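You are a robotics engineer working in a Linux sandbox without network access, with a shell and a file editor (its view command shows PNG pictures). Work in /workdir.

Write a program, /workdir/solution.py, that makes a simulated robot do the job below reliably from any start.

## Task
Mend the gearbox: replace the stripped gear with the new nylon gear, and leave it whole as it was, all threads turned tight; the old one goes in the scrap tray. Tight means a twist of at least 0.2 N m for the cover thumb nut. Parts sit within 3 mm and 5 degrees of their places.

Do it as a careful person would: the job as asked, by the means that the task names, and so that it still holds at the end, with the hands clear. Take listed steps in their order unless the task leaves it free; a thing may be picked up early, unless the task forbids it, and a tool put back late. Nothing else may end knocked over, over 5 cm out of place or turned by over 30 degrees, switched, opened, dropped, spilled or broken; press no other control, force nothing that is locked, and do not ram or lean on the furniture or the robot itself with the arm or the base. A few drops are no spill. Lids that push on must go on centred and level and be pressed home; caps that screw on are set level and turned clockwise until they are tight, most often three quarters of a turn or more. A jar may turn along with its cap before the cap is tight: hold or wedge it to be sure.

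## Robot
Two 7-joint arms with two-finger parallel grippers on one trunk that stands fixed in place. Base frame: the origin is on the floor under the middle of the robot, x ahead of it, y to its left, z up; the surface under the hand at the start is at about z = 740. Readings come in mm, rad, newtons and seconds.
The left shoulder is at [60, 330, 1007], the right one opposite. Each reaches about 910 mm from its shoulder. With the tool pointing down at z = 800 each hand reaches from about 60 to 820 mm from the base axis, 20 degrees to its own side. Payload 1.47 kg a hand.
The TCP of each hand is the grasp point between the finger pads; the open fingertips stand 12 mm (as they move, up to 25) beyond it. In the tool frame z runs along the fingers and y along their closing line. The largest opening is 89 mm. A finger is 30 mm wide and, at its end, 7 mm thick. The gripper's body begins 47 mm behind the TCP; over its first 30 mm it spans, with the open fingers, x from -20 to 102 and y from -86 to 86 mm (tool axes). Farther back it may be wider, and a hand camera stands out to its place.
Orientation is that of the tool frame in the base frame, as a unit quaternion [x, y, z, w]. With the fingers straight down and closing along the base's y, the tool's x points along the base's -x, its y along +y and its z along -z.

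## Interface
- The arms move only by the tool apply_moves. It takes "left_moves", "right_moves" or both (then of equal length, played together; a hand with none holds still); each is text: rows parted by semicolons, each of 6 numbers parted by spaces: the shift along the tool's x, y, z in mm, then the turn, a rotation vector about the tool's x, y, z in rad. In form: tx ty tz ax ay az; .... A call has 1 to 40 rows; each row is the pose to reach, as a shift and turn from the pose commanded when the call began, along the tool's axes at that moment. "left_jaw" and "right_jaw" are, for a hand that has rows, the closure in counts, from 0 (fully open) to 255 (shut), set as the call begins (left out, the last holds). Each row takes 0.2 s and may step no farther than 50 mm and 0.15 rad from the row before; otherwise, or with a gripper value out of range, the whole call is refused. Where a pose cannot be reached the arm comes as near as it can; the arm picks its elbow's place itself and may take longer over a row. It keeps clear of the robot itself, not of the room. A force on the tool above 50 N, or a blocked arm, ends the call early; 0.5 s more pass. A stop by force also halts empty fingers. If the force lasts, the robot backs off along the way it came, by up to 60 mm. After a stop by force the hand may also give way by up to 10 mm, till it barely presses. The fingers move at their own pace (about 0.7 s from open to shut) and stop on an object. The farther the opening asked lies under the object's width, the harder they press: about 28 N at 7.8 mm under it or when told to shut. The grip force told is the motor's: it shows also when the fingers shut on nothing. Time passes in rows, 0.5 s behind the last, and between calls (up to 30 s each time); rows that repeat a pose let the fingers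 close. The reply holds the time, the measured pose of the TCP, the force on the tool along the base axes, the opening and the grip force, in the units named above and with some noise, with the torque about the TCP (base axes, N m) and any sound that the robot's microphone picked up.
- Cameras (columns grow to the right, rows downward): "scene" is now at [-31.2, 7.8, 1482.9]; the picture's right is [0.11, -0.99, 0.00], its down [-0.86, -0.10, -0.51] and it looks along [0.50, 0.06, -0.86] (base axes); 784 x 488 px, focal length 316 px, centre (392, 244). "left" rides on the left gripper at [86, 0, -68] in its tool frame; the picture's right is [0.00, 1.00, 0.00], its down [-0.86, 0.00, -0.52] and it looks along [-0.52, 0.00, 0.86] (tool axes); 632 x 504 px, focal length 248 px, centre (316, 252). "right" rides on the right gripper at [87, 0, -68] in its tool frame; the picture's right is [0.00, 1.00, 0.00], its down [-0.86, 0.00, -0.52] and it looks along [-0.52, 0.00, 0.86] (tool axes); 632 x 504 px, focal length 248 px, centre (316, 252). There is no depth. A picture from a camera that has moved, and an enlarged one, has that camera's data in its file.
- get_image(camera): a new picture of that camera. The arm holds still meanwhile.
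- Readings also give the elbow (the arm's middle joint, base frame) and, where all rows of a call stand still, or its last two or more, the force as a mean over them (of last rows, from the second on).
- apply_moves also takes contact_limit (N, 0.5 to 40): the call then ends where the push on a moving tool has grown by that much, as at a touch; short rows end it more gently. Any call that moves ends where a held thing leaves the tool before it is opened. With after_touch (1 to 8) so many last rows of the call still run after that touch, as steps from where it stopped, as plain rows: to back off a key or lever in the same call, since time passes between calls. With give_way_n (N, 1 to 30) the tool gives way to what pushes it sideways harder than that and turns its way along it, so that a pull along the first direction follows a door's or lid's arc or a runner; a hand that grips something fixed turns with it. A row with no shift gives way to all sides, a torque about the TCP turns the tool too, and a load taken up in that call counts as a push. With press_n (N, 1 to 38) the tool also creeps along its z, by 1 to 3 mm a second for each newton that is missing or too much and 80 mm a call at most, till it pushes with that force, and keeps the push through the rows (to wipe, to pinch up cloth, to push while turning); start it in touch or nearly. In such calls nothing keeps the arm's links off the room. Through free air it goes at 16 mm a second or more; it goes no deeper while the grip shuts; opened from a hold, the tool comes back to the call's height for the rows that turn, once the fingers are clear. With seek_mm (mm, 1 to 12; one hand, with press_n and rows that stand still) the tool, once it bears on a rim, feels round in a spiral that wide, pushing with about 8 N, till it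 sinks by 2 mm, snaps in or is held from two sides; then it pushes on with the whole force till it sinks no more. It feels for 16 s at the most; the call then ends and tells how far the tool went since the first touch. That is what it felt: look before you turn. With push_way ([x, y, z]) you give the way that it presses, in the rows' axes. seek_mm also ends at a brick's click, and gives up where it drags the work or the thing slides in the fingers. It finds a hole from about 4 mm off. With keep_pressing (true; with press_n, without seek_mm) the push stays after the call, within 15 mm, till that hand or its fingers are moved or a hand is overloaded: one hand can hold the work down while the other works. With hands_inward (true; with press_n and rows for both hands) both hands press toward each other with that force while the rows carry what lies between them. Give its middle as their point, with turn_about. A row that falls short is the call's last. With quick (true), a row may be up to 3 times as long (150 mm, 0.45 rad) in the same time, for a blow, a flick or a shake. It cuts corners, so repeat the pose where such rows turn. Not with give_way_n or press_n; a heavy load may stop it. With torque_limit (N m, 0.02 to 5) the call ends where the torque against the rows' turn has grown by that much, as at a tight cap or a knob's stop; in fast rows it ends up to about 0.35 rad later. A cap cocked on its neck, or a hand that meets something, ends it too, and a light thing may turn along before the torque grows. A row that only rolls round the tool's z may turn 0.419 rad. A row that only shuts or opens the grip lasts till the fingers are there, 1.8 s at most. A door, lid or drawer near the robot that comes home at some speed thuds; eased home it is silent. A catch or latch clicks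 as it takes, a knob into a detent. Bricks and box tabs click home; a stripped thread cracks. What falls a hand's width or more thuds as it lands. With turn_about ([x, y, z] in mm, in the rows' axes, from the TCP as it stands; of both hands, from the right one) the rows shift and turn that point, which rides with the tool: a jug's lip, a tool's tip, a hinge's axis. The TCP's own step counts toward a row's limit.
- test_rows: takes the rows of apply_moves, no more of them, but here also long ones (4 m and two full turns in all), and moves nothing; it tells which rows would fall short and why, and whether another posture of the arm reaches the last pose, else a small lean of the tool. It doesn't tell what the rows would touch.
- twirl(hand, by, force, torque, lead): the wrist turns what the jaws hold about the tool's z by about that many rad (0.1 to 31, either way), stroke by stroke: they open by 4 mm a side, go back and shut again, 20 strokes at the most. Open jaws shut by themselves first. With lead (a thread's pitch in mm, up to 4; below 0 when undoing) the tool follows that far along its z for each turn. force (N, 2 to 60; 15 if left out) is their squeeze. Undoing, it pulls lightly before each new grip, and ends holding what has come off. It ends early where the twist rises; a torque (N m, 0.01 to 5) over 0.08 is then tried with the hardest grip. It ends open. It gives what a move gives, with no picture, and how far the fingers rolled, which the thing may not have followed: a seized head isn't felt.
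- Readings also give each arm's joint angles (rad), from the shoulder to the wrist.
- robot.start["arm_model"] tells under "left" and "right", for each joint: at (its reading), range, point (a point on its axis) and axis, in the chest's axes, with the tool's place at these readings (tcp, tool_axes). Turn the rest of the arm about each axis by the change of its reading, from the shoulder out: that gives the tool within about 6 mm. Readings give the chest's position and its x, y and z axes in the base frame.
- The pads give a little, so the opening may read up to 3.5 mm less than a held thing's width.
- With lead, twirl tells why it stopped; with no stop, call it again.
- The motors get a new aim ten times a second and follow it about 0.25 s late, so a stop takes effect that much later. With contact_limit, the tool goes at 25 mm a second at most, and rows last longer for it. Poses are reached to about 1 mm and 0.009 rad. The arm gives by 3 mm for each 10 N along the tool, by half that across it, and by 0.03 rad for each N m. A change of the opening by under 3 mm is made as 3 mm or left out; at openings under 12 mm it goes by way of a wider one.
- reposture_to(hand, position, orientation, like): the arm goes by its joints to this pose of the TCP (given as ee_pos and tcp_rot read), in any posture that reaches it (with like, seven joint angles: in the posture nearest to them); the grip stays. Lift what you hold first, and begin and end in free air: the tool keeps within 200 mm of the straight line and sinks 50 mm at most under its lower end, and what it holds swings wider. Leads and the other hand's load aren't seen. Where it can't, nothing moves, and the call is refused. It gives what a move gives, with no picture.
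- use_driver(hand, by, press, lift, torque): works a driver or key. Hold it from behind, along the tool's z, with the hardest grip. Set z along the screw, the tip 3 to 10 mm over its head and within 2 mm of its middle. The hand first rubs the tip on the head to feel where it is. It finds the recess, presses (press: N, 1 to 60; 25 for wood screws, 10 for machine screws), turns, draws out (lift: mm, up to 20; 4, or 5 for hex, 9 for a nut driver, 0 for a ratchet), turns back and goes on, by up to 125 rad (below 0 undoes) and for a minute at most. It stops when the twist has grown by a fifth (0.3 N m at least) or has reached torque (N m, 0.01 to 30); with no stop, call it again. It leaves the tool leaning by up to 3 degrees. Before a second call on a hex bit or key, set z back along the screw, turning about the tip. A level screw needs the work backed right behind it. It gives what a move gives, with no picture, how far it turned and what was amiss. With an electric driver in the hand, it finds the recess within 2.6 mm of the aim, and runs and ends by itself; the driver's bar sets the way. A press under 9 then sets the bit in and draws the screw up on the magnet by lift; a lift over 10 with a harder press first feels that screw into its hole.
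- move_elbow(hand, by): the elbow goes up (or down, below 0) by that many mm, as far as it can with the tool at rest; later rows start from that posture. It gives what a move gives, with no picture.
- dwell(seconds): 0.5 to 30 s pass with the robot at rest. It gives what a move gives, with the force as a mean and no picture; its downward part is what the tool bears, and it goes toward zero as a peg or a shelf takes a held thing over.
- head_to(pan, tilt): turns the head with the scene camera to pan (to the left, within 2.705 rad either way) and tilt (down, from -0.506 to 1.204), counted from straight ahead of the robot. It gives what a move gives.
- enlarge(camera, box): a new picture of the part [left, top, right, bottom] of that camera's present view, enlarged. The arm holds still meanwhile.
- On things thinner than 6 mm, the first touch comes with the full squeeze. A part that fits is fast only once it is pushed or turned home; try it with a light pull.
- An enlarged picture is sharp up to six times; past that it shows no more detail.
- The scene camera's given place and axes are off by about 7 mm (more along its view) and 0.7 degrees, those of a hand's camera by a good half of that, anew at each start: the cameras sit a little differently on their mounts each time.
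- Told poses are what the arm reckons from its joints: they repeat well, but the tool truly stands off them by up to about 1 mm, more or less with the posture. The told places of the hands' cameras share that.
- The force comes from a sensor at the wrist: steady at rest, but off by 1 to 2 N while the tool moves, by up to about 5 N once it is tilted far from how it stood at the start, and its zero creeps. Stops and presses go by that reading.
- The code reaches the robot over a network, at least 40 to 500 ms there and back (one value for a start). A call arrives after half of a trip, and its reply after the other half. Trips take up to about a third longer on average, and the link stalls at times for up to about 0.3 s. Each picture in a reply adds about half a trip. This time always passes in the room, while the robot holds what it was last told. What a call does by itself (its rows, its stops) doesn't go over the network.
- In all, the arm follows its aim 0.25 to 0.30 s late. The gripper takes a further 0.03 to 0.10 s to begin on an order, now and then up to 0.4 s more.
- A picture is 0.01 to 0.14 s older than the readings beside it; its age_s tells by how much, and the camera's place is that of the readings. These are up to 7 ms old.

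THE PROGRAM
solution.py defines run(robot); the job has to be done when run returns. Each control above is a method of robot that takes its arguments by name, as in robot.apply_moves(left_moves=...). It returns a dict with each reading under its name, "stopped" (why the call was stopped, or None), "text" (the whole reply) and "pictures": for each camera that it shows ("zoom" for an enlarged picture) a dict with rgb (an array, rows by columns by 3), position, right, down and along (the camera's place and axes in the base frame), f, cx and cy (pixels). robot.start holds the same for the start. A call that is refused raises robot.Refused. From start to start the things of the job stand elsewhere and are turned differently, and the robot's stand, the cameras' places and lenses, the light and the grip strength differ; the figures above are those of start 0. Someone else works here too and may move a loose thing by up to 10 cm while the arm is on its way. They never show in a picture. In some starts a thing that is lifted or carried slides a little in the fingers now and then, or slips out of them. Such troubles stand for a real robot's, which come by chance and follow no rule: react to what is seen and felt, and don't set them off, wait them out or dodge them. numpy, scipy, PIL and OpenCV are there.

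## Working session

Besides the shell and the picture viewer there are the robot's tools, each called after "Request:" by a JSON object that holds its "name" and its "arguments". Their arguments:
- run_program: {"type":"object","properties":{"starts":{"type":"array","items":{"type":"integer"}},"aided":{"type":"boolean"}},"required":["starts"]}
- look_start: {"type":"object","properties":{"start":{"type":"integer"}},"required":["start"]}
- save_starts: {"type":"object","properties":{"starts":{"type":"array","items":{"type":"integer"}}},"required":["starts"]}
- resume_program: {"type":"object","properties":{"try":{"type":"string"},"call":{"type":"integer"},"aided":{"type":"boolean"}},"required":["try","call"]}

Start 0 reads:
time: 0.0
left_ee_pos: [377.1, 103.8, 1109.4]
left_tcp_rot: [-0.001, 1.0, 0.0, 0.0]
left_ft_force: [0.0, 0.0, 0.0]
left_ft_torque: [0.0, 0.0, 0.0]
left_width: 89.0
left_grasp_force: 0.1
left_joint angles: [0.883, -0.297, -0.218, 1.929, -0.063, 1.504, -2.461]
left_elbow: [45.0, 366.2, 1301.9]
right_ee_pos: [427.7, -177.7, 1049.8]
right_tcp_rot: [0.0, 1.0, 0.0, 0.001]
right_ft_force: [0.0, 0.0, 0.0]
right_ft_torque: [0.0, 0.0, 0.0]
right_width: 89.0
right_grasp_force: 0.0
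right_joint angles: [1.461, -0.475, -0.864, 2.073, -0.361, 1.4, -2.424]
right_elbow: [88.1, -436.9, 1283.1]
chest position: [-0.0, -0.1, 1007.0]
chest axes: [[1.0, 0.0004, 0.0], [-0.0004, 1.0, 0.0], [0.0, 0.0, 1.0]]
head pan, tilt: [0.11, 1.04]
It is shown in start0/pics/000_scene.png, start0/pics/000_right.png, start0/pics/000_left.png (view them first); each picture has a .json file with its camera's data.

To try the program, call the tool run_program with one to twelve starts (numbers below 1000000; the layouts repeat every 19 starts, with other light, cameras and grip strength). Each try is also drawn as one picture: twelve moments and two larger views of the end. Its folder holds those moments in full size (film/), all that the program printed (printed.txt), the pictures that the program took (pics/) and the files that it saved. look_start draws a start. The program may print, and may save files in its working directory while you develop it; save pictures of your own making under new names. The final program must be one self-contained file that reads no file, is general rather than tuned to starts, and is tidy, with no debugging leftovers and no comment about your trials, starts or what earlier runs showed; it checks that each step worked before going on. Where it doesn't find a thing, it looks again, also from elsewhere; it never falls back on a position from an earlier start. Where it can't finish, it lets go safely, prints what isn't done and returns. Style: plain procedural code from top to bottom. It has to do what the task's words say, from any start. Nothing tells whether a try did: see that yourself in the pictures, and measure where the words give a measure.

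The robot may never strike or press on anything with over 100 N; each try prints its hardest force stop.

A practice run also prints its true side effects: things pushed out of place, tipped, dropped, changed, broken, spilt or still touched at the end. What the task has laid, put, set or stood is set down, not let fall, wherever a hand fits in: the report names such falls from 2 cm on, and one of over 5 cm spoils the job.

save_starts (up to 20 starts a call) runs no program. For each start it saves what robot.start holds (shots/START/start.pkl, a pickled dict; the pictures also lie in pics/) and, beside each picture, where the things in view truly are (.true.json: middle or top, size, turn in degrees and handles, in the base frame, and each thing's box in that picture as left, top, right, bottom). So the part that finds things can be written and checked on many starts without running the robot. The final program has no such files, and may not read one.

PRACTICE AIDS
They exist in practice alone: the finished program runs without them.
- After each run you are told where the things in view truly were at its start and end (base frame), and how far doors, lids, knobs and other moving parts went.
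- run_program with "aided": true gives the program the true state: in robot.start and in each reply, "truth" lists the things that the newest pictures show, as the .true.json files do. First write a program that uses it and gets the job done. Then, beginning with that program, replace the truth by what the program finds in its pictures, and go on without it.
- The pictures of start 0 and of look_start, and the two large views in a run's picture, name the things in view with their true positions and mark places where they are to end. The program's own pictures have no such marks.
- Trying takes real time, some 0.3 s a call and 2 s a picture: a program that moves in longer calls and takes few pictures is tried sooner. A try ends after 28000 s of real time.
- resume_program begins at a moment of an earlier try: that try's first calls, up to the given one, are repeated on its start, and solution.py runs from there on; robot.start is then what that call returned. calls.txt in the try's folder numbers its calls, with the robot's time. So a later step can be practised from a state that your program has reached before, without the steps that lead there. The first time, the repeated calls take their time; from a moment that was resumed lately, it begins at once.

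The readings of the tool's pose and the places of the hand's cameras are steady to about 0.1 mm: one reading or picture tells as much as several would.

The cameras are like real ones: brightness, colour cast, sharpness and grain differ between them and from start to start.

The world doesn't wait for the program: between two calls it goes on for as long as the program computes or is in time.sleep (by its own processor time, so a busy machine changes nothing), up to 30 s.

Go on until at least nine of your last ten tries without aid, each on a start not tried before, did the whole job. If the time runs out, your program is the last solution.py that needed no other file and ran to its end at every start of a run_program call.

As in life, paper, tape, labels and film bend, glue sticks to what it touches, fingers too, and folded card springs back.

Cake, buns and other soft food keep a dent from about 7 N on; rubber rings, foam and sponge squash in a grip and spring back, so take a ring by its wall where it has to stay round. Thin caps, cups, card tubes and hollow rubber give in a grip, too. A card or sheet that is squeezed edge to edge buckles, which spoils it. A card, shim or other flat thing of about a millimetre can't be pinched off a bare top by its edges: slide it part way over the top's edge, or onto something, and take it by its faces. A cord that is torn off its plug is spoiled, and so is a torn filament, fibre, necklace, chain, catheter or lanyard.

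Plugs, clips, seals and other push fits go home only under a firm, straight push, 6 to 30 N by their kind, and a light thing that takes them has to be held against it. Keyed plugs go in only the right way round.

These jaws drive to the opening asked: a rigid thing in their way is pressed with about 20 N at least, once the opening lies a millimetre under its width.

```bash
cd /workdir; ls -laR . | head -50; cat start0/pics/*.json; nproc; python3 -V
```

```text
.:
total 16
drwxr-xr-x  4 agent agent 4096 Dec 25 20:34 .
drwxr-xr-x 22 root  root  4096 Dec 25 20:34 ..
drwxr-xr-x  2 agent agent 4096 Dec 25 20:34 pics
drwxr-xr-x  3 agent agent 4096 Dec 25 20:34 start0

./pics:
total 8
drwxr-xr-x 2 agent agent 4096 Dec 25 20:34 .
drwxr-xr-x 4 agent agent 4096 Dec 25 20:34 ..

./start0:
total 12
drwxr-xr-x 3 agent agent 4096 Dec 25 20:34 .
drwxr-xr-x 4 agent agent 4096 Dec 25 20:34 ..
drwxr-xr-x 2 agent agent 4096 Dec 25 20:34 pics

./start0/pics:
total 1316
drwxr-xr-x 2 agent agent   4096 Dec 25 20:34 .
drwxr-xr-x 3 agent agent   4096 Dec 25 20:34 ..
-rw-r--r-- 1 agent agent    194 Jan  1  1970 000_left.json
-rw-r--r-- 1 agent agent 348612 Jan  1  1970 000_left.png
-rw-r--r-- 1 agent agent    191 Jan  1  1970 000_right.json
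-rw-r--r-- 1 agent agent 388122 Jan  1  1970 000_right.png
-rw-r--r-- 1 agent agent    194 Jan  1  1970 000_scene.json
-rw-r--r-- 1 agent agent 582039 Jan  1  1970 000_scene.png
{"position": [290.7, 103.1, 1177.7], "right": [-0.001, 1.0, -0.0007], "down": [0.8559, 0.0012, 0.5172], "along": [0.5172, -0.0001, -0.8559], "f": 248.0, "cx": 316.0, "cy": 252.0, "age_s": 0.043}{"position": [341.2, -178.2, 1118.2], "right": [0.0, 1.0, -0.001], "down": [0.8547, 0.0005, 0.5191], "along": [0.5191, -0.0009, -0.8547], "f": 248.0, "cx": 316.0, "cy": 252.0, "age_s": 0.054}{"position": [-31.2, 7.8, 1482.9], "right": [0.1104, -0.9939, 0.0], "down": [-0.8574, -0.0953, -0.5058], "along": [0.5027, 0.0558, -0.8627], "f": 315.6, "cx": 392.0, "cy": 244.0, "age_s": 0.033}2
Python 3.13.15
```

View /workdir/start0/pics/000_scene.png

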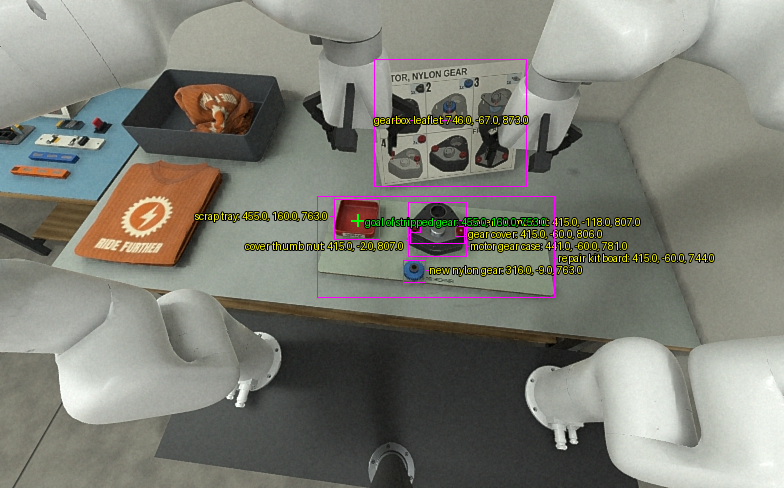

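View /workdir/start0/pics/000_right.png

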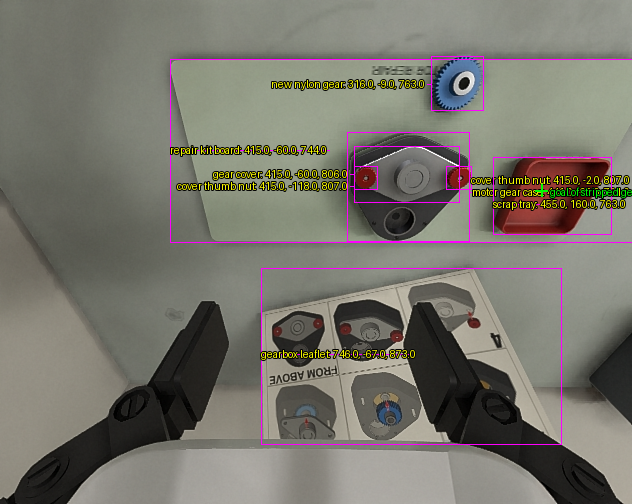

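View /workdir/start0/pics/000_left.png

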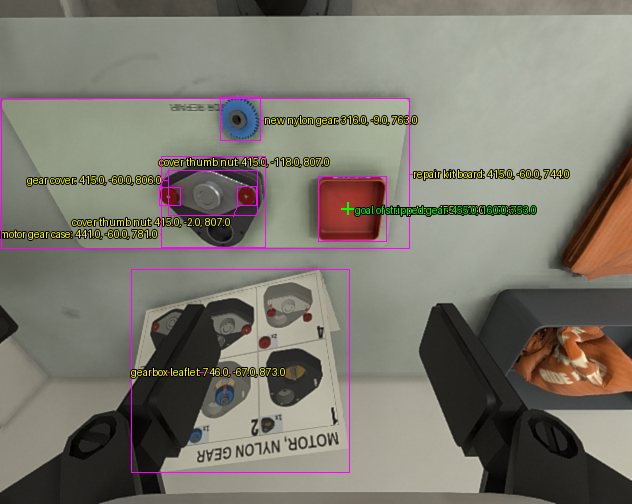

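Request:
{"name": "save_starts", "arguments": {"starts": [0,1,2,3,4,5,6,7,8,9,10,11,12,13,14,15,16,17,18]}}

```text
shots/0: start.pkl, pics/000_scene.true.json, pics/000_right.true.json, pics/000_left.true.json
shots/1: start.pkl, pics/000_scene.true.json, pics/000_right.true.json, pics/000_left.true.json
shots/2: start.pkl, pics/000_scene.true.json, pics/000_right.true.json, pics/000_left.true.json
shots/3: start.pkl, pics/000_scene.true.json, pics/000_right.true.json, pics/000_left.true.json
shots/4: start.pkl, pics/000_scene.true.json, pics/000_right.true.json, pics/000_left.true.json
shots/5: start.pkl, pics/000_scene.true.json, pics/000_right.true.json, pics/000_left.true.json
shots/6: start.pkl, pics/000_scene.true.json, pics/000_right.true.json, pics/000_left.true.json
shots/7: start.pkl, pics/000_scene.true.json, pics/000_right.true.json, pics/000_left.true.json
shots/8: start.pkl, pics/000_scene.true.json, pics/000_right.true.json, pics/000_left.true.json
shots/9: start.pkl, pics/000_scene.true.json, pics/000_right.true.json, pics/000_left.true.json
shots/10: start.pkl, pics/000_scene.true.json, pics/000_right.true.json, pics/000_left.true.json
shots/11: start.pkl, pics/000_scene.true.json, pics/000_right.true.json, pics/000_left.true.json
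shots/12: start.pkl, pics/000_scene.true.json, pics/000_right.true.json, pics/000_left.true.json
shots/13: start.pkl, pics/000_scene.true.json, pics/000_right.true.json, pics/000_left.true.json
shots/14: start.pkl, pics/000_scene.true.json, pics/000_right.true.json, pics/000_left.true.json
shots/15: start.pkl, pics/000_scene.true.json, pics/000_right.true.json, pics/000_left.true.json
shots/16: start.pkl, pics/000_scene.true.json, pics/000_right.true.json, pics/000_left.true.json
shots/17: start.pkl, pics/000_scene.true.json, pics/000_right.true.json, pics/000_left.true.json
shots/18: start.pkl, pics/000_scene.true.json, pics/000_right.true.json, pics/000_left.true.json
```

```bash
cd /workdir; cat shots/0/pics/000_scene.true.json; echo; python3 -c "
import pickle
d=pickle.load(open('shots/0/start.pkl','rb'))
for k,v in d.items():
    if k=='pictures':
        for c,p in v.items(): print(c,{a:(b if a!='rgb' else b.shape) for a,b in p.items()})
    else: print(k,':',v)
"; ls shots/0/pics
```

```text
{"time_s": 0.0, "things": [{"name": "new nylon gear", "centre": [316.0, -9.0, 763.0], "size": [53.0, 53.0, 28.0], "yaw": -52.0, "tilt": 0, "foot_top_z": [749.0, 777.0], "box": [403, 260, 425, 282]}, {"name": "gear cover", "centre": [415.0, -60.0, 806.0], "size": [140.0, 70.0, 23.0], "yaw": -90.0, "tilt": 0, "foot_top_z": [795.0, 818.0], "box": [410, 220, 464, 243]}, {"name": "cover thumb nut", "centre": [415.0, -2.0, 807.0], "size": [25.0, 25.0, 14.0], "yaw": -90.0, "tilt": 0, "foot_top_z": [800.0, 814.0], "box": [410, 222, 420, 232]}, {"name": "cover thumb nut", "centre": [415.0, -118.0, 807.0], "size": [25.0, 25.0, 14.0], "yaw": -90.0, "tilt": 0, "foot_top_z": [800.0, 814.0], "box": [455, 226, 466, 236]}, {"name": "mend scrap", "top": [455.0, 160.0, 753.0], "size": [104.0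, 104.0], "yaw": -90.0}, {"name": "motor gear case", "centre": [441.0, -60.0, 781.0], "size": [148.0, 144.0, 64.0], "yaw": -90.0, "tilt": 0, "foot_top_z": [749.0, 813.0], "box": [408, 202, 466, 256]}, {"name": "repair kit board", "centre": [415.0, -60.0, 744.0], "size": [600.0, 250.0, 9.0], "yaw": -90.0, "tilt": 0, "foot_top_z": [740.0, 749.0], "box": [317, 196, 554, 297]}, {"name": "scrap tray", "centre": [455.0, 160.0, 763.0], "size": [110.0, 110.0, 28.0], "yaw": -90.0, "tilt": 0, "foot_top_z": [749.0, 777.0], "box": [334, 199, 379, 239]}, {"name": "gearbox leaflet", "centre": [746.0, -67.0, 873.0], "size": [420.0, 193.0, 265.0], "yaw": -74.0, "tilt": 0, "foot_top_z": [740.0, 1005.0], "box": [374, 59, 526, 186]}]}
stopped : None
text : time: 0.0
left_ee_pos: [377.1, 103.8, 1109.4]
left_tcp_rot: [-0.001, 1.0, 0.0, 0.0]
left_ft_force: [0.0, 0.0, 0.0]
left_ft_torque: [0.0, 0.0, 0.0]
left_width: 89.0
left_grasp_force: 0.1
left_joint angles: [0.883, -0.297, -0.218, 1.929, -0.063, 1.504, -2.461]
left_elbow: [45.0, 366.2, 1301.9]
right_ee_pos: [427.7, -177.7, 1049.8]
right_tcp_rot: [0.0, 1.0, 0.0, 0.001]
right_ft_force: [0.0, 0.0, 0.0]
right_ft_torque: [0.0, 0.0, 0.0]
right_width: 89.0
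right_grasp_force: 0.0
right_joint angles: [1.461, -0.475, -0.864, 2.073, -0.361, 1.4, -2.424]
right_elbow: [88.1, -436.9, 1283.1]
chest position: [-0.0, -0.1, 1007.0]
chest axes: [[1.0, 0.0004, 0.0], [-0.0004, 1.0, 0.0], [0.0, 0.0, 1.0]]
head pan, tilt: [0.11, 1.04]
time : 0.0
left_ee_pos : [377.1, 103.8, 1109.4]
left_tcp_rot : [-0.001, 1.0, 0.0, 0.0]
left_ft_force : [0.0, 0.0, 0.0]
left_ft_torque : [0.0, 0.0, 0.0]
left_width : 89.0
left_grasp_force : 0.1
left_joint angles : [0.883, -0.297, -0.218, 1.929, -0.063, 1.504, -2.461]
left_elbow : [45.0, 366.2, 1301.9]
right_ee_pos : [427.7, -177.7, 1049.8]
right_tcp_rot : [0.0, 1.0, 0.0, 0.001]
right_ft_force : [0.0, 0.0, 0.0]
right_ft_torque : [0.0, 0.0, 0.0]
right_width : 89.0
right_grasp_force : 0.0
right_joint angles : [1.461, -0.475, -0.864, 2.073, -0.361, 1.4, -2.424]
right_elbow : [88.1, -436.9, 1283.1]
chest position : [-0.0, -0.1, 1007.0]
chest axes : [[1.0, 0.0004, 0.0], [-0.0004, 1.0, 0.0], [0.0, 0.0, 1.0]]
head pan, tilt : [0.11, 1.04]
scene {'position': array([ -31.2,    7.8, 1482.9]), 'right': array([ 0.1104, -0.9939,  0.    ]), 'down': array([-0.8574, -0.0953, -0.5058]), 'along': array([ 0.5027,  0.0558, -0.8627]), 'f': 315.6, 'cx': 392.0, 'cy': 244.0, 'age_s': 0.033, 'rgb': (488, 784, 3)}
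right {'position': array([ 341.2, -178.2, 1118.2]), 'right': array([ 0.   ,  1.   , -0.001]), 'down': array([8.547e-01, 5.000e-04, 5.191e-01]), 'along': array([ 0.5191, -0.0009, -0.8547]), 'f': 248.0, 'cx': 316.0, 'cy': 252.0, 'age_s': 0.054, 'rgb': (504, 632, 3)}
left {'position': array([ 290.7,  103.1, 1177.7]), 'right': array([-1.e-03,  1.e+00, -7.e-04]), 'down': array([0.8559, 0.0012, 0.5172]), 'along': array([ 5.172e-01, -1.000e-04, -8.559e-01]), 'f': 248.0, 'cx': 316.0, 'cy': 252.0, 'age_s': 0.043, 'rgb': (504, 632, 3)}
arm_model : {'left': {'at': [0.88366, -0.29706, -0.21782, 1.92894, -0.06301, 1.50378, -2.46144], 'range': [[-3.05433, 3.05433], [-2.02458, 2.05949], [-3.05433, 3.05433], [-0.05236, 3.15905], [-3.05433, 3.05433], [-1.65806, 3.10669], [-3.05433, 3.05433]], 'point': [[60.0, 330.0, 0.0], [60.0, 330.0, 0.0], [5.6, 396.3, 280.2], [45.5, 365.6, 295.2], [318.4, 151.4, 349.2], [318.4, 151.4, 349.2], [377.5, 103.6, 252.2]], 'axis': [[0.0, 0.0, -1.0], [0.7731, 0.6343, 0.0], [0.1856, -0.2263, -0.9562], [0.6238, 0.779, -0.0632], [-0.7761, 0.627, 0.0676], [0.6284, 0.7779, -0.0004], [0.0007, 0.0, 1.0]], 'slides': [False, False, False, False, False, False, False], 'tcp': [377.4, 103.6, 102.4], 'tool_axes': [[-1.0, -0.0007, 0.0007], [-0.0007, 1.0, 0.0], [-0.0007, 0.0, -1.0]]}, 'right': {'at': [1.46014, -0.47386, -0.86464, 2.07397, -0.36111, 1.39906, -2.42374], 'range': [[-3.05433, 3.05433], [-2.02458, 2.05949], [-3.05433, 3.05433], [-0.05236, 3.15905], [-3.05433, 3.05433], [-1.65806, 3.10669], [-3.05433, 3.05433]], 'point': [[60.0, -330.0, 0.0], [60.0, -330.0, 0.0], [45.2, -462.9, 260.7], [88.3, -437.2, 276.3], [369.9, -227.8, 289.6], [369.9, -227.8, 289.6], [427.3, -177.8, 192.7]], 'axis': [[0.0, 0.0, 1.0], [-0.9939, 0.1104, 0.0], [-0.0504, -0.4536, 0.8898], [-0.5702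, 0.7445, 0.3472], [0.7426, 0.6479, -0.1697], [-0.6575, 0.7534, -0.001], [0.0015, 0.0, -1.0]], 'slides': [False, False, False, False, False, False, False], 'tcp': [427.5, -177.8, 42.9], 'tool_axes': [[-1.0, 0.0004, -0.0015], [0.0004, 1.0, 0.0], [0.0015, 0.0, -1.0]]}}
000_left.json
000_left.png
000_left.true.json
000_right.json
000_right.png
000_right.true.json
000_scene.json
000_scene.png
000_scene.true.json
```

```bash
cd /workdir; python3 -c "
from PIL import Image
for g in range(0,19,6):
    ids=list(range(g,min(g+6,19)))
    W=Image.new('RGB',(784*2,488*3))
    for k,i in enumerate(ids):
        W.paste(Image.open(f'shots/{i}/pics/000_scene.png'),((k%2)*784,(k//2)*488))
    W.save(f'pics/scenes{g}.png')
"
```

```text
(no output)
```

View /workdir/pics/scenes0.png

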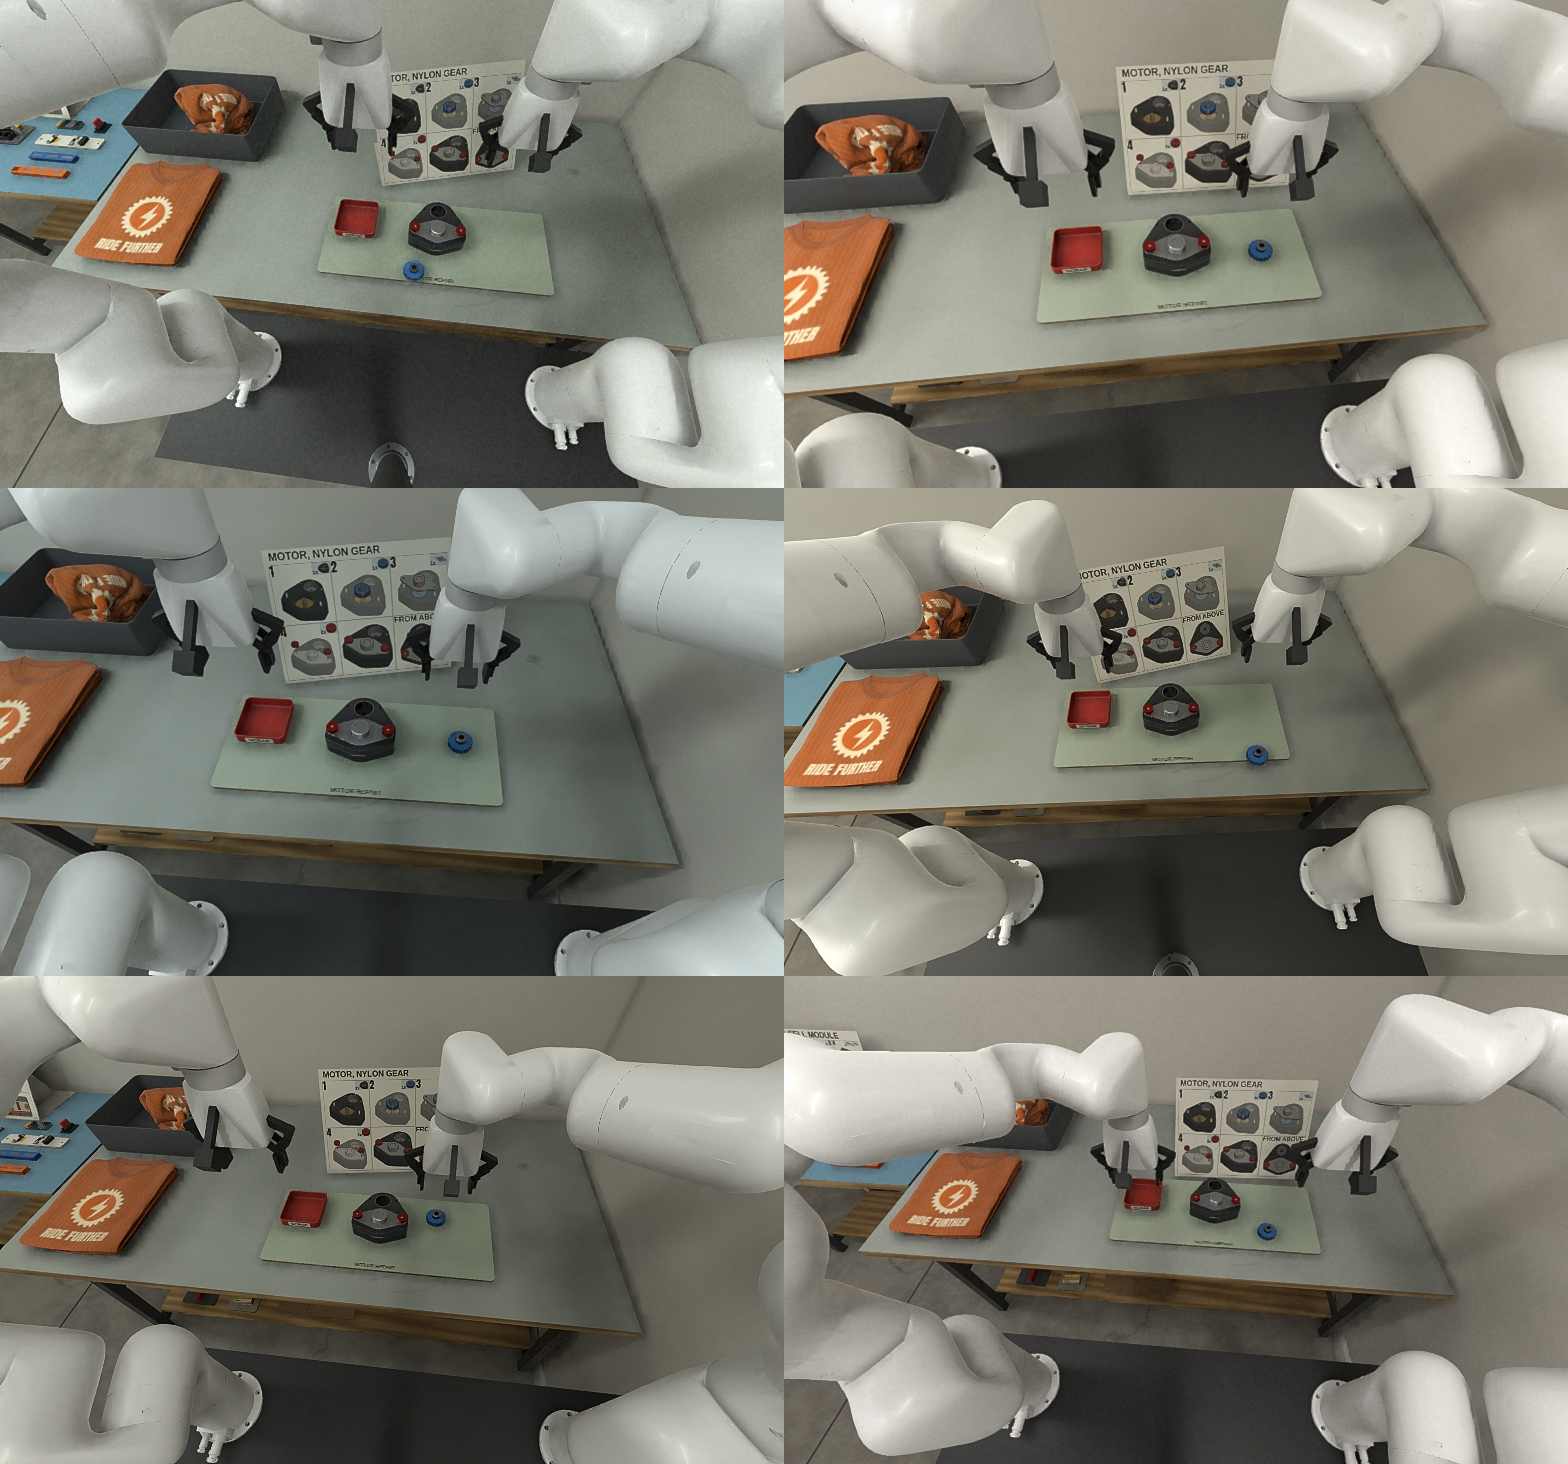

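```bash
cd /workdir; python3 -c "
import json,pickle
for i in range(19):
    d=pickle.load(open(f'shots/{i}/start.pkl','rb'))
    print(i,d['left_ee_pos'],d['right_ee_pos'],d['chest position'],d['head pan, tilt'], d['pictures']['scene']['f'],d['pictures']['left']['f'])
    seen={}
    for c in ('scene','left','right'):
        for t in json.load(open(f'shots/{i}/pics/000_{c}.true.json'))['things']:
            seen[(t['name'],tuple(t.get('centre',t.get('top'))))]=t
    for k,t in seen.items():
        if k[0] not in('mend scrap',): print('    ',k[0],[int(x) for x in k[1]],[int(x) for x in t['size']],t['yaw'])
"
```

```text
0 [377.1, 103.8, 1109.4] [427.7, -177.7, 1049.8] [-0.0, -0.1, 1007.0] [0.11, 1.04] 315.6 248.0
     new nylon gear [316, -9, 763] [53, 53, 28] -52.0
     gear cover [415, -60, 806] [140, 70, 23] -90.0
     cover thumb nut [415, -2, 807] [25, 25, 14] -90.0
     cover thumb nut [415, -118, 807] [25, 25, 14] -90.0
     motor gear case [441, -60, 781] [148, 144, 64] -90.0
     repair kit board [415, -60, 744] [600, 250, 9] -90.0
     scrap tray [455, 160, 763] [110, 110, 28] -90.0
     gearbox leaflet [746, -67, 873] [420, 193, 265] -74.0
1 [374.4, 114.6, 1094.5] [412.7, -209.9, 1027.6] [0.0, 0.1, 1007.0] [-0.099, 0.948] 391.6 248.0
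     new nylon gear [466, -251, 763] [53, 53, 28] -109.0
     gear cover [465, -60, 806] [140, 70, 23] -90.0
     cover thumb nut [465, -2, 807] [25, 25, 14] -90.0
     cover thumb nut [465, -118, 807] [25, 25, 14] -90.0
     motor gear case [491, -60, 781] [148, 144, 64] -90.0
     repair kit board [465, -60, 744] [600, 250, 9] -90.0
     scrap tray [505, 160, 763] [110, 110, 28] -90.0
     gearbox leaflet [772, -167, 873] [420, 193, 265] -91.0
2 [388.9, 251.2, 1070.7] [455.5, -81.9, 1003.6] [0.1, -0.0, 1007.1] [0.08, 0.944] 399.7 248.0
     new nylon gear [483, -126, 763] [53, 53, 28] -68.0
     gear cover [465, 90, 806] [140, 70, 23] -90.0
     cover thumb nut [465, 148, 807] [25, 25, 14] -90.0
     cover thumb nut [465, 32, 807] [25, 25, 14] -90.0
     motor gear case [491, 90, 781] [148, 144, 64] -90.0
     repair kit board [465, 90, 744] [600, 250, 9] -90.0
     scrap tray [505, 310, 763] [110, 110, 28] -90.0
     gearbox leaflet [773, 113, 873] [420, 193, 265] -77.0
3 [433.5, 163.1, 1008.2] [415.9, -203.7, 1044.3] [0.0, -0.1, 1007.0] [-0.028, 1.007] 330.8 248.0
     new nylon gear [349, -223, 763] [53, 53, 28] 136.0
     gear cover [465, -10, 806] [140, 70, 23] -90.0
     cover thumb nut [465, 48, 807] [25, 25, 14] -90.0
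     cover thumb nut [465, -68, 807] [25, 25, 14] -90.0
     scrap tray [505, 210, 763] [110, 110, 28] -90.0
     motor gear case [491, -10, 781] [148, 144, 64] -90.0
     repair kit board [465, -10, 744] [600, 250, 9] -90.0
     gearbox leaflet [758, 21, 873] [420, 193, 265] -76.0
4 [372.0, 275.2, 1111.6] [459.1, -58.8, 1003.7] [-0.1, -0.0, 1006.9] [0.099, 0.902] 340.4 248.0
     new nylon gear [567, -59, 763] [53, 53, 28] 132.0
     gear cover [515, 90, 806] [140, 70, 23] -90.0
     cover thumb nut [515, 148, 807] [25, 25, 14] -90.0
     cover thumb nut [515, 32, 807] [25, 25, 14] -90.0
     motor gear case [541, 90, 781] [148, 144, 64] -90.0
     repair kit board [515, 90, 744] [600, 250, 9] -90.0
     scrap tray [555, 310, 763] [110, 110, 28] -90.0
     gearbox leaflet [845, 92, 873] [420, 193, 265] -82.0
5 [443.6, 132.1, 1006.5] [396.1, -239.4, 1078.9] [0.1, 0.1, 1007.1] [0.084, 0.932] 309.0 248.0
     new nylon gear [498, -213, 763] [53, 53, 28] -144.0
     gear cover [565, -60, 806] [140, 70, 23] -90.0
     cover thumb nut [565, -2, 807] [25, 25, 14] -90.0
     cover thumb nut [565, -118, 807] [25, 25, 14] -90.0
     scrap tray [605, 160, 763] [110, 110, 28] -90.0
     motor gear case [591, -60, 781] [148, 144, 64] -90.0
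     repair kit board [565, -60, 744] [600, 250, 9] -90.0
6 [415.8, 202.2, 1019.4] [435.1, -157.6, 1037.8] [0.0, 0.0, 1007.1] [0.054, 1.0] 390.6 248.0
     new nylon gear [401, -188, 763] [53, 53, 28] 137.0
     gear cover [415, -10, 806] [140, 70, 23] -90.0
     cover thumb nut [415, 48, 807] [25, 25, 14] -90.0
     cover thumb nut [415, -68, 807] [25, 25, 14] -90.0
     scrap tray [455, 210, 763] [110, 110, 28] -90.0
     motor gear case [441, -10, 781] [148, 144, 64] -90.0
     repair kit board [415, -10, 744] [600, 250, 9] -90.0
     gearbox leaflet [686, -7, 873] [420, 193, 265] -92.0
7 [461.8, 300.0, 1049.5] [431.9, -168.4, 1070.4] [-0.0, 0.1, 1007.0] [0.23, 0.963] 341.6 248.0
     new nylon gear [432, -92, 763] [53, 53, 28] -9.0
     gear cover [515, 40, 806] [140, 70, 23] -90.0
     cover thumb nut [515, 98, 807] [25, 25, 14] -90.0
     cover thumb nut [515, -18, 807] [25, 25, 14] -90.0
     scrap tray [555, 260, 763] [110, 110, 28] -90.0
     motor gear case [541, 40, 781] [148, 144, 64] -90.0
     repair kit board [515, 40, 744] [600, 250, 9] -90.0
8 [420.3, 192.3, 1050.6] [356.4, -162.4, 1110.2] [-0.1, -0.1, 1006.9] [-0.042, 0.956] 395.6 248.0
     new nylon gear [416, -26, 763] [53, 53, 28] 103.0
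     gear cover [515, -60, 806] [140, 70, 23] -90.0
     cover thumb nut [515, -2, 807] [25, 25, 14] -90.0
     cover thumb nut [515, -118, 807] [25, 25, 14] -90.0
     scrap tray [555, 160, 763] [110, 110, 28] -90.0
     motor gear case [541, -60, 781] [148, 144, 64] -90.0
     repair kit board [515, -60, 744] [600, 250, 9] -90.0
9 [455.4, 85.0, 1003.6] [465.2, -310.3, 1029.1] [0.0, -0.2, 1006.9] [-0.026, 0.998] 328.2 248.0
     new nylon gear [383, -268, 763] [53, 53, 28] 142.0
     gear cover [465, -60, 806] [140, 70, 23] -90.0
     cover thumb nut [465, -2, 807] [25, 25, 14] -90.0
     cover thumb nut [465, -118, 807] [25, 25, 14] -90.0
     scrap tray [505, 160, 763] [110, 110, 28] -90.0
     motor gear case [491, -60, 781] [148, 144, 64] -90.0
     repair kit board [465, -60, 744] [600, 250, 9] -90.0
     gearbox leaflet [818, 29, 873] [420, 193, 265] -84.0
10 [431.4, 251.2, 1013.1] [446.7, -121.5, 1050.4] [0.2, -0.1, 1007.1] [0.073, 0.958] 347.1 248.0
     new nylon gear [411, -84, 763] [53, 53, 28] -162.0
     gear cover [515, 90, 806] [140, 70, 23] -90.0
     cover thumb nut [515, 148, 807] [25, 25, 14] -90.0
     cover thumb nut [515, 32, 807] [25, 25, 14] -90.0
     scrap tray [555, 310, 763] [110, 110, 28] -90.0
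     motor gear case [541, 90, 781] [148, 144, 64] -90.0
     repair kit board [515, 90, 744] [600, 250, 9] -90.0
11 [445.6, 125.7, 1052.8] [513.5, -337.6, 1002.2] [0.0, 0.0, 1007.0] [-0.093, 1.045] 379.1 248.0
     new nylon gear [283, -210, 761] [53, 53, 28] 102.0
     gear cover [415, -60, 806] [140, 70, 23] -90.0
     cover thumb nut [415, -2, 807] [25, 25, 14] -90.0
     cover thumb nut [415, -118, 807] [25, 25, 14] -90.0
     scrap tray [455, 160, 763] [110, 110, 28] -90.0
     gearbox leaflet [688, -136, 873] [420, 193, 265] -99.0
     motor gear case [441, -60, 781] [148, 144, 64] -90.0
     repair kit board [415, -60, 744] [600, 250, 9] -90.0
12 [444.6, 127.4, 1035.6] [409.2, -216.7, 1064.5] [0.0, 0.2, 1007.0] [-0.037, 0.976] 399.8 248.0
     new nylon gear [496, -182, 763] [53, 53, 28] 99.0
     gear cover [415, -60, 806] [140, 70, 23] -90.0
     cover thumb nut [415, -2, 807] [25, 25, 14] -90.0
     cover thumb nut [415, -118, 807] [25, 25, 14] -90.0
     scrap tray [455, 160, 763] [110, 110, 28] -90.0
     motor gear case [441, -60, 781] [148, 144, 64] -90.0
     repair kit board [415, -60, 744] [600, 250, 9] -90.0
     gearbox leaflet [768, 48, 873] [420, 193, 265] -101.0
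13 [439.4, 145.2, 1026.7] [418.9, -197.5, 1058.4] [0.0, -0.0, 1006.9] [-0.119, 0.988] 361.7 248.0
     new nylon gear [379, -175, 763] [53, 53, 28] 142.0
     gear cover [465, -10, 806] [140, 70, 23] -90.0
     cover thumb nut [465, 48, 807] [25, 25, 14] -90.0
     cover thumb nut [465, -68, 807] [25, 25, 14] -90.0
     scrap tray [505, 210, 763] [110, 110, 28] -90.0
     motor gear case [491, -10, 781] [148, 144, 64] -90.0
     repair kit board [465, -10, 744] [600, 250, 9] -90.0
     gearbox leaflet [737, -91, 873] [420, 193, 265] -91.0
14 [450.2, 107.5, 1004.1] [482.8, -389.9, 1038.6] [-0.0, -0.0, 1006.8] [-0.11, 0.941] 349.8 248.0
     new nylon gear [506, -270, 763] [53, 53, 28] -7.0
     gear cover [465, -110, 806] [140, 70, 23] -90.0
     cover thumb nut [465, -52, 807] [25, 25, 14] -90.0
     cover thumb nut [465, -168, 807] [25, 25, 14] -90.0
     scrap tray [505, 110, 763] [110, 110, 28] -90.0
     motor gear case [491, -110, 781] [148, 144, 64] -90.0
     repair kit board [465, -110, 744] [600, 250, 9] -90.0
15 [359.5, 155.2, 1087.6] [436.5, -153.3, 1012.1] [-0.0, -0.1, 1007.1] [0.047, 0.916] 344.3 248.0
     new nylon gear [505, -177, 763] [53, 53, 28] 16.0
     gear cover [515, -10, 806] [140, 70, 23] -90.0
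     cover thumb nut [515, 48, 807] [25, 25, 14] -90.0
     cover thumb nut [515, -68, 807] [25, 25, 14] -90.0
     motor gear case [541, -10, 781] [148, 144, 64] -90.0
     repair kit board [515, -10, 744] [600, 250, 9] -90.0
     scrap tray [555, 210, 763] [110, 110, 28] -90.0
16 [437.1, 150.5, 1027.2] [444.9, -126.2, 1030.5] [0.0, 0.1, 1007.0] [-0.026, 0.955] 371.3 248.0
     new nylon gear [420, -69, 763] [53, 53, 28] 29.0
     gear cover [515, -10, 806] [140, 70, 23] -90.0
     cover thumb nut [515, 48, 807] [25, 25, 14] -90.0
     cover thumb nut [515, -68, 807] [25, 25, 14] -90.0
     motor gear case [541, -10, 781] [148, 144, 64] -90.0
     scrap tray [555, 210, 763] [110, 110, 28] -90.0
     repair kit board [515, -10, 744] [600, 250, 9] -90.0
     gearbox leaflet [792, -69, 873] [420, 193, 265] -88.0
17 [371.2, 124.4, 1091.1] [445.9, -294.9, 1014.7] [0.1, 0.2, 1007.2] [0.047, 0.988] 359.1 248.0
     new nylon gear [454, -219, 763] [53, 53, 28] 123.0
     gear cover [415, -60, 806] [140, 70, 23] -90.0
     cover thumb nut [415, -2, 807] [25, 25, 14] -90.0
     cover thumb nut [415, -118, 807] [25, 25, 14] -90.0
     motor gear case [441, -60, 781] [148, 144, 64] -90.0
     scrap tray [455, 160, 763] [110, 110, 28] -90.0
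     repair kit board [415, -60, 744] [600, 250, 9] -90.0
     gearbox leaflet [681, -79, 873] [420, 193, 265] -87.0
18 [458.5, 67.4, 1038.5] [430.4, -289.9, 1013.1] [-0.2, -0.1, 1007.1] [-0.037, 0.972] 354.8 248.0
     new nylon gear [459, -319, 763] [53, 53, 28] 104.0
     gear cover [465, -110, 806] [140, 70, 23] -90.0
     cover thumb nut [465, -52, 807] [25, 25, 14] -90.0
     cover thumb nut [465, -168, 807] [25, 25, 14] -90.0
     scrap tray [505, 110, 763] [110, 110, 28] -90.0
     motor gear case [491, -110, 781] [148, 144, 64] -90.0
     repair kit board [465, -110, 744] [600, 250, 9] -90.0
     gearbox leaflet [810, -88, 873] [420, 193, 265] -81.0
```

```bash
cd /workdir; mkdir -p dev; cat > dev/base.py <<'EOF'
import numpy as np, cv2, pickle
from scipy.spatial.transform import Rotation as Rot
DOWN = np.diag([-1.0, 1.0, -1.0])
S = {}
def note(r):
    S['r'] = r
    return r
def pose(hand):
    r = S['r']
    return np.array(r[hand+'_ee_pos'], float), Rot.from_quat(r[hand+'_tcp_rot']).as_matrix()
def down(yaw):
    return Rot.from_euler('z', yaw).as_matrix() @ DOWN
def init(robot):
    S['robot'] = robot
    note(robot.start)
    S['cmd'] = {h: pose(h) for h in ('left', 'right')}
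def go(hand, p=None, R=None, step=40, astep=0.14, jaw=None, hold=0, **kw):
    p0, R0 = S['cmd'][hand]
    p = p0 if p is None else np.array(p, float)
    R = R0 if R is None else R
    d = R0.T @ (p - p0); a = Rot.from_matrix(R0.T @ R).as_rotvec()
    n = int(max(1, np.ceil(np.linalg.norm(d)/step), np.ceil(np.linalg.norm(a)/astep)))
    rows = [np.r_[d, a]*(i+1)/n for i in range(n)] + [np.r_[d, a]]*hold
    kw[hand+'_moves'] = '; '.join(' '.join('%.4f' % v for v in r) for r in rows)
    if jaw is not None: kw[hand+'_jaw'] = int(jaw)
    r = note(S['robot'].apply_moves(**kw))
    S['cmd'][hand] = pose(hand) if (r['stopped'] or 'press_n' in kw) else (p, R)
    return r
def show(tag, r, hand):
    print(tag, 't=%.1f'%r['time'], r[hand+'_ee_pos'], 'F', r[hand+'_ft_force'], 'T', r[hand+'_ft_torque'], 'w', r[hand+'_width'], 'g', r[hand+'_grasp_force'], 'stop', r['stopped'], list(r.get('pictures',{}).keys()))
EOF
cat > dev/e1.py <<'EOF'
def run(robot):
    init(robot)
    print(robot.start['truth'])
    r = go('left', [380, 330, 1050], DOWN)
    print(r['text'])
    print(r.keys())
    r = go('right', [400, -330, 1050], DOWN)
    r = robot.get_image(camera='scene')
    r = robot.enlarge(camera='scene', box=[365, 50, 535, 195])
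    print(r['text'])
    r = robot.enlarge(camera='scene', box=[395, 190, 485, 290])
    r = go('right', [415, -60, 880], DOWN)
    r = robot.get_image(camera='right')
    r = robot.enlarge(camera='right', box=[200, 150, 430, 380])
    print(r['text'])
    print({k:v for k,v in r['pictures']['zoom'].items() if k!='rgb'}, r['pictures']['zoom']['rgb'].shape)
    # look at the leaflet
    R = Rot.from_euler('y', -0.55).as_matrix() @ DOWN
    r = go('right', [560, -60, 1000], R)
    r = robot.get_image(camera='right')
    r = robot.enlarge(camera='right', box=[116, 100, 516, 420])
EOF
cat dev/base.py dev/e1.py > solution.py
```

```text
(no output)
```

Request:
{"name": "run_program", "arguments": {"starts": [0], "aided": true}}

```text
start 0: the program ran to its end; ended at 14 s after 11 calls; force stops 0; side effects: none; picture: runs/002_start0/film.png
truly, at the start (base frame, mm): new nylon gear middle [316.0, -9.0, 763.0], turned -52.0 degrees; gear cover middle [415.0, -60.0, 806.0], turned -90.0 degrees; cover thumb nut middle [415.0, -2.0, 807.0], turned -90.0 degrees; cover thumb nut middle [415.0, -118.0, 807.0], turned -90.0 degrees; mend scrap top [455.0, 160.0, 753.0], turned -90.0 degrees; motor gear case middle [441.0, -60.0, 781.0], turned -90.0 degrees; repair kit board middle [415.0, -60.0, 744.0], turned -90.0 degrees; scrap tray middle [455.0, 160.0, 763.0], turned -90.0 degrees; gearbox leaflet middle [746.0, -67.0, 873.0], turned -74.0 degrees
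truly, at the end (base frame, mm): new nylon gear middle [316.0, -9.0, 763.0], turned -52.0 degrees; gear cover middle [415.0, -60.0, 806.0], turned -90.0 degrees; cover thumb nut middle [415.0, -2.0, 807.0], turned -90.0 degrees; cover thumb nut middle [415.0, -118.0, 807.0], turned -90.0 degrees; mend scrap top [455.0, 160.0, 753.0], turned -90.0 degrees; gearbox leaflet middle [746.0, -67.0, 873.0], turned -74.0 degrees; motor gear case middle [441.0, -60.0, 781.0], turned -90.0 degrees; repair kit board middle [415.0, -60.0, 744.0], turned -90.0 degrees; scrap tray middle [455.0, 160.0, 763.0], turned -90.0 degrees
807.0], 'size': [25.0, 25.0, 14.0], 'yaw': -90.0, 'tilt': 0, 'foot_top_z': [800.0, 814.0]}, {'name': 'cover thumb nut', 'centre': [415.0, -118.0, 807.0], 'size': [25.0, 25.0, 14.0], 'yaw': -90.0, 'tilt': 0, 'foot_top_z': [800.0, 814.0]}, {'name': 'mend scrap', 'top': [455.0, 160.0, 753.0], 'size': [104.0, 104.0], 'yaw': -90.0}, {'name': 'motor gear case', 'centre': [441.0, -60.0, 781.0], 'size': [148.0, 144.0, 64.0], 'yaw': -90.0, 'tilt': 0, 'foot_top_z': [749.0, 813.0]}, {'name': 'repair kit board', 'centre': [415.0, -60.0, 744.0], 'size': [600.0, 250.0, 9.0], 'yaw': -90.0, 'tilt': 0, 'foot_top_z': [740.0, 749.0]}, {'name': 'scrap tray', 'centre': [455.0, 160.0, 763.0], 'size': [110.0, 110.0, 28.0], 'yaw': -90.0, 'tilt': 0, 'foot_top_z': [749.0, 777.0]}, {'name': 'gearbox leaflet', 'centre': [746.0, -67.0, 873.0], 'size': [420.0, 193.0, 265.0], 'yaw': -74.0, 'tilt': 0, 'foot_top_z': [740.0, 1005.0]}]
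time: 1.9
left_ee_pos: [380.3, 329.7, 1050.3]
left_tcp_rot: [0.0, 1.0, -0.002, 0.0]
left_ft_force: [-0.2, -0.2, 0.1]
left_ft_torque: [0.03, -0.03, -0.01]
left_width: 89.0
left_grasp_force: 0.1
left_joint angles: [0.677, -0.642, -0.501, 2.292, -0.291, 1.436, -2.838]
left_elbow: [-32.0, 436.8, 1269.2]
right_ee_pos: [427.7, -177.8, 1049.8]
right_tcp_rot: [0.0, 1.0, 0.0, 0.001]
right_ft_force: [0.1, 0.0, 0.2]
right_ft_torque: [0.0, 0.01, 0.0]
right_width: 89.0
right_grasp_force: 0.1
right_joint angles: [1.461, -0.473, -0.866, 2.073, -0.361, 1.398, -2.424]
right_elbow: [88.1, -436.9, 1283.1]
left joints allow a turn about the tool's z of: [1.396, -6.283]
chest position: [-0.0, -0.2, 1007.0]
chest axes: [[1.0, 0.0, 0.0], [0.0, 1.0, 0.0001], [0.0, -0.0001, 1.0]]
head pan, tilt: [0.11, 1.04]
dict_keys(['stopped', 'text', 'time', 'left_ee_pos', 'left_tcp_rot', 'left_ft_force', 'left_ft_torque', 'left_width', 'left_grasp_force', 'left_joint angles', 'left_elbow', 'right_ee_pos', 'right_tcp_rot', 'right_ft_force', 'right_ft_torque', 'right_width', 'right_grasp_force', 'right_joint angles', 'right_elbow', "left joints allow a turn about the tool's z of", 'chest position', 'chest axes', 'head pan, tilt', 'truth', 'pictures'])
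3.37 times; it has an f, cx and cy of its own
2.19 times; it has an f, cx and cy of its own
{'position': array([328.9, -60.9, 948.6]), 'right': array([ 1.e-04,  1.e+00, -6.e-04]), 'down': array([8.546e-01, 2.000e-04, 5.193e-01]), 'along': array([ 5.193e-01, -6.000e-04, -8.546e-01]), 'f': 543.4, 'cx': 318.2, 'cy': 223.5, 'age_s': 0.024} (504, 632, 3)
```

```bash
cd /workdir; ls -R runs/002_start0; cat runs/002_start0/calls.txt; cat runs/002_start0/printed.txt | tail -5
```

```text
runs/002_start0:
calls.txt
film
film.png
pics
printed.txt
solution.py

runs/002_start0/film:
00_0s.png
01_0s.png
02_5s.png
03_5s.png
04_5s.png
05_5s.png
06_10s.png
07_10s.png
08_10s.png
09_10s.png
10_14s.png
11_14s.png

runs/002_start0/pics:
000_left.json
000_left.png
000_right.json
000_right.png
000_scene.json
000_scene.png
003_scene.json
003_scene.png
004_zoom.json
004_zoom.png
005_zoom.json
005_zoom.png
007_right.json
007_right.png
008_zoom.json
008_zoom.png
011_right.json
011_right.png
012_zoom.json
012_zoom.png
1 1.9 s apply_moves
2 4.3 s apply_moves
3 4.7 s get_image
4 5.2 s enlarge
5 5.7 s enlarge
6 9.1 s apply_moves
7 9.4 s get_image
8 9.9 s enlarge
9 12.7 s apply_moves
10 13.1 s get_image
11 13.6 s enlarge
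head pan, tilt: [0.11, 1.04]
dict_keys(['stopped', 'text', 'time', 'left_ee_pos', 'left_tcp_rot', 'left_ft_force', 'left_ft_torque', 'left_width', 'left_grasp_force', 'left_joint angles', 'left_elbow', 'right_ee_pos', 'right_tcp_rot', 'right_ft_force', 'right_ft_torque', 'right_width', 'right_grasp_force', 'right_joint angles', 'right_elbow', "left joints allow a turn about the tool's z of", 'chest position', 'chest axes', 'head pan, tilt', 'truth', 'pictures'])
3.37 times; it has an f, cx and cy of its own
2.19 times; it has an f, cx and cy of its own
{'position': array([328.9, -60.9, 948.6]), 'right': array([ 1.e-04,  1.e+00, -6.e-04]), 'down': array([8.546e-01, 2.000e-04, 5.193e-01]), 'along': array([ 5.193e-01, -6.000e-04, -8.546e-01]), 'f': 543.4, 'cx': 318.2, 'cy': 223.5, 'age_s': 0.024} (504, 632, 3)
```

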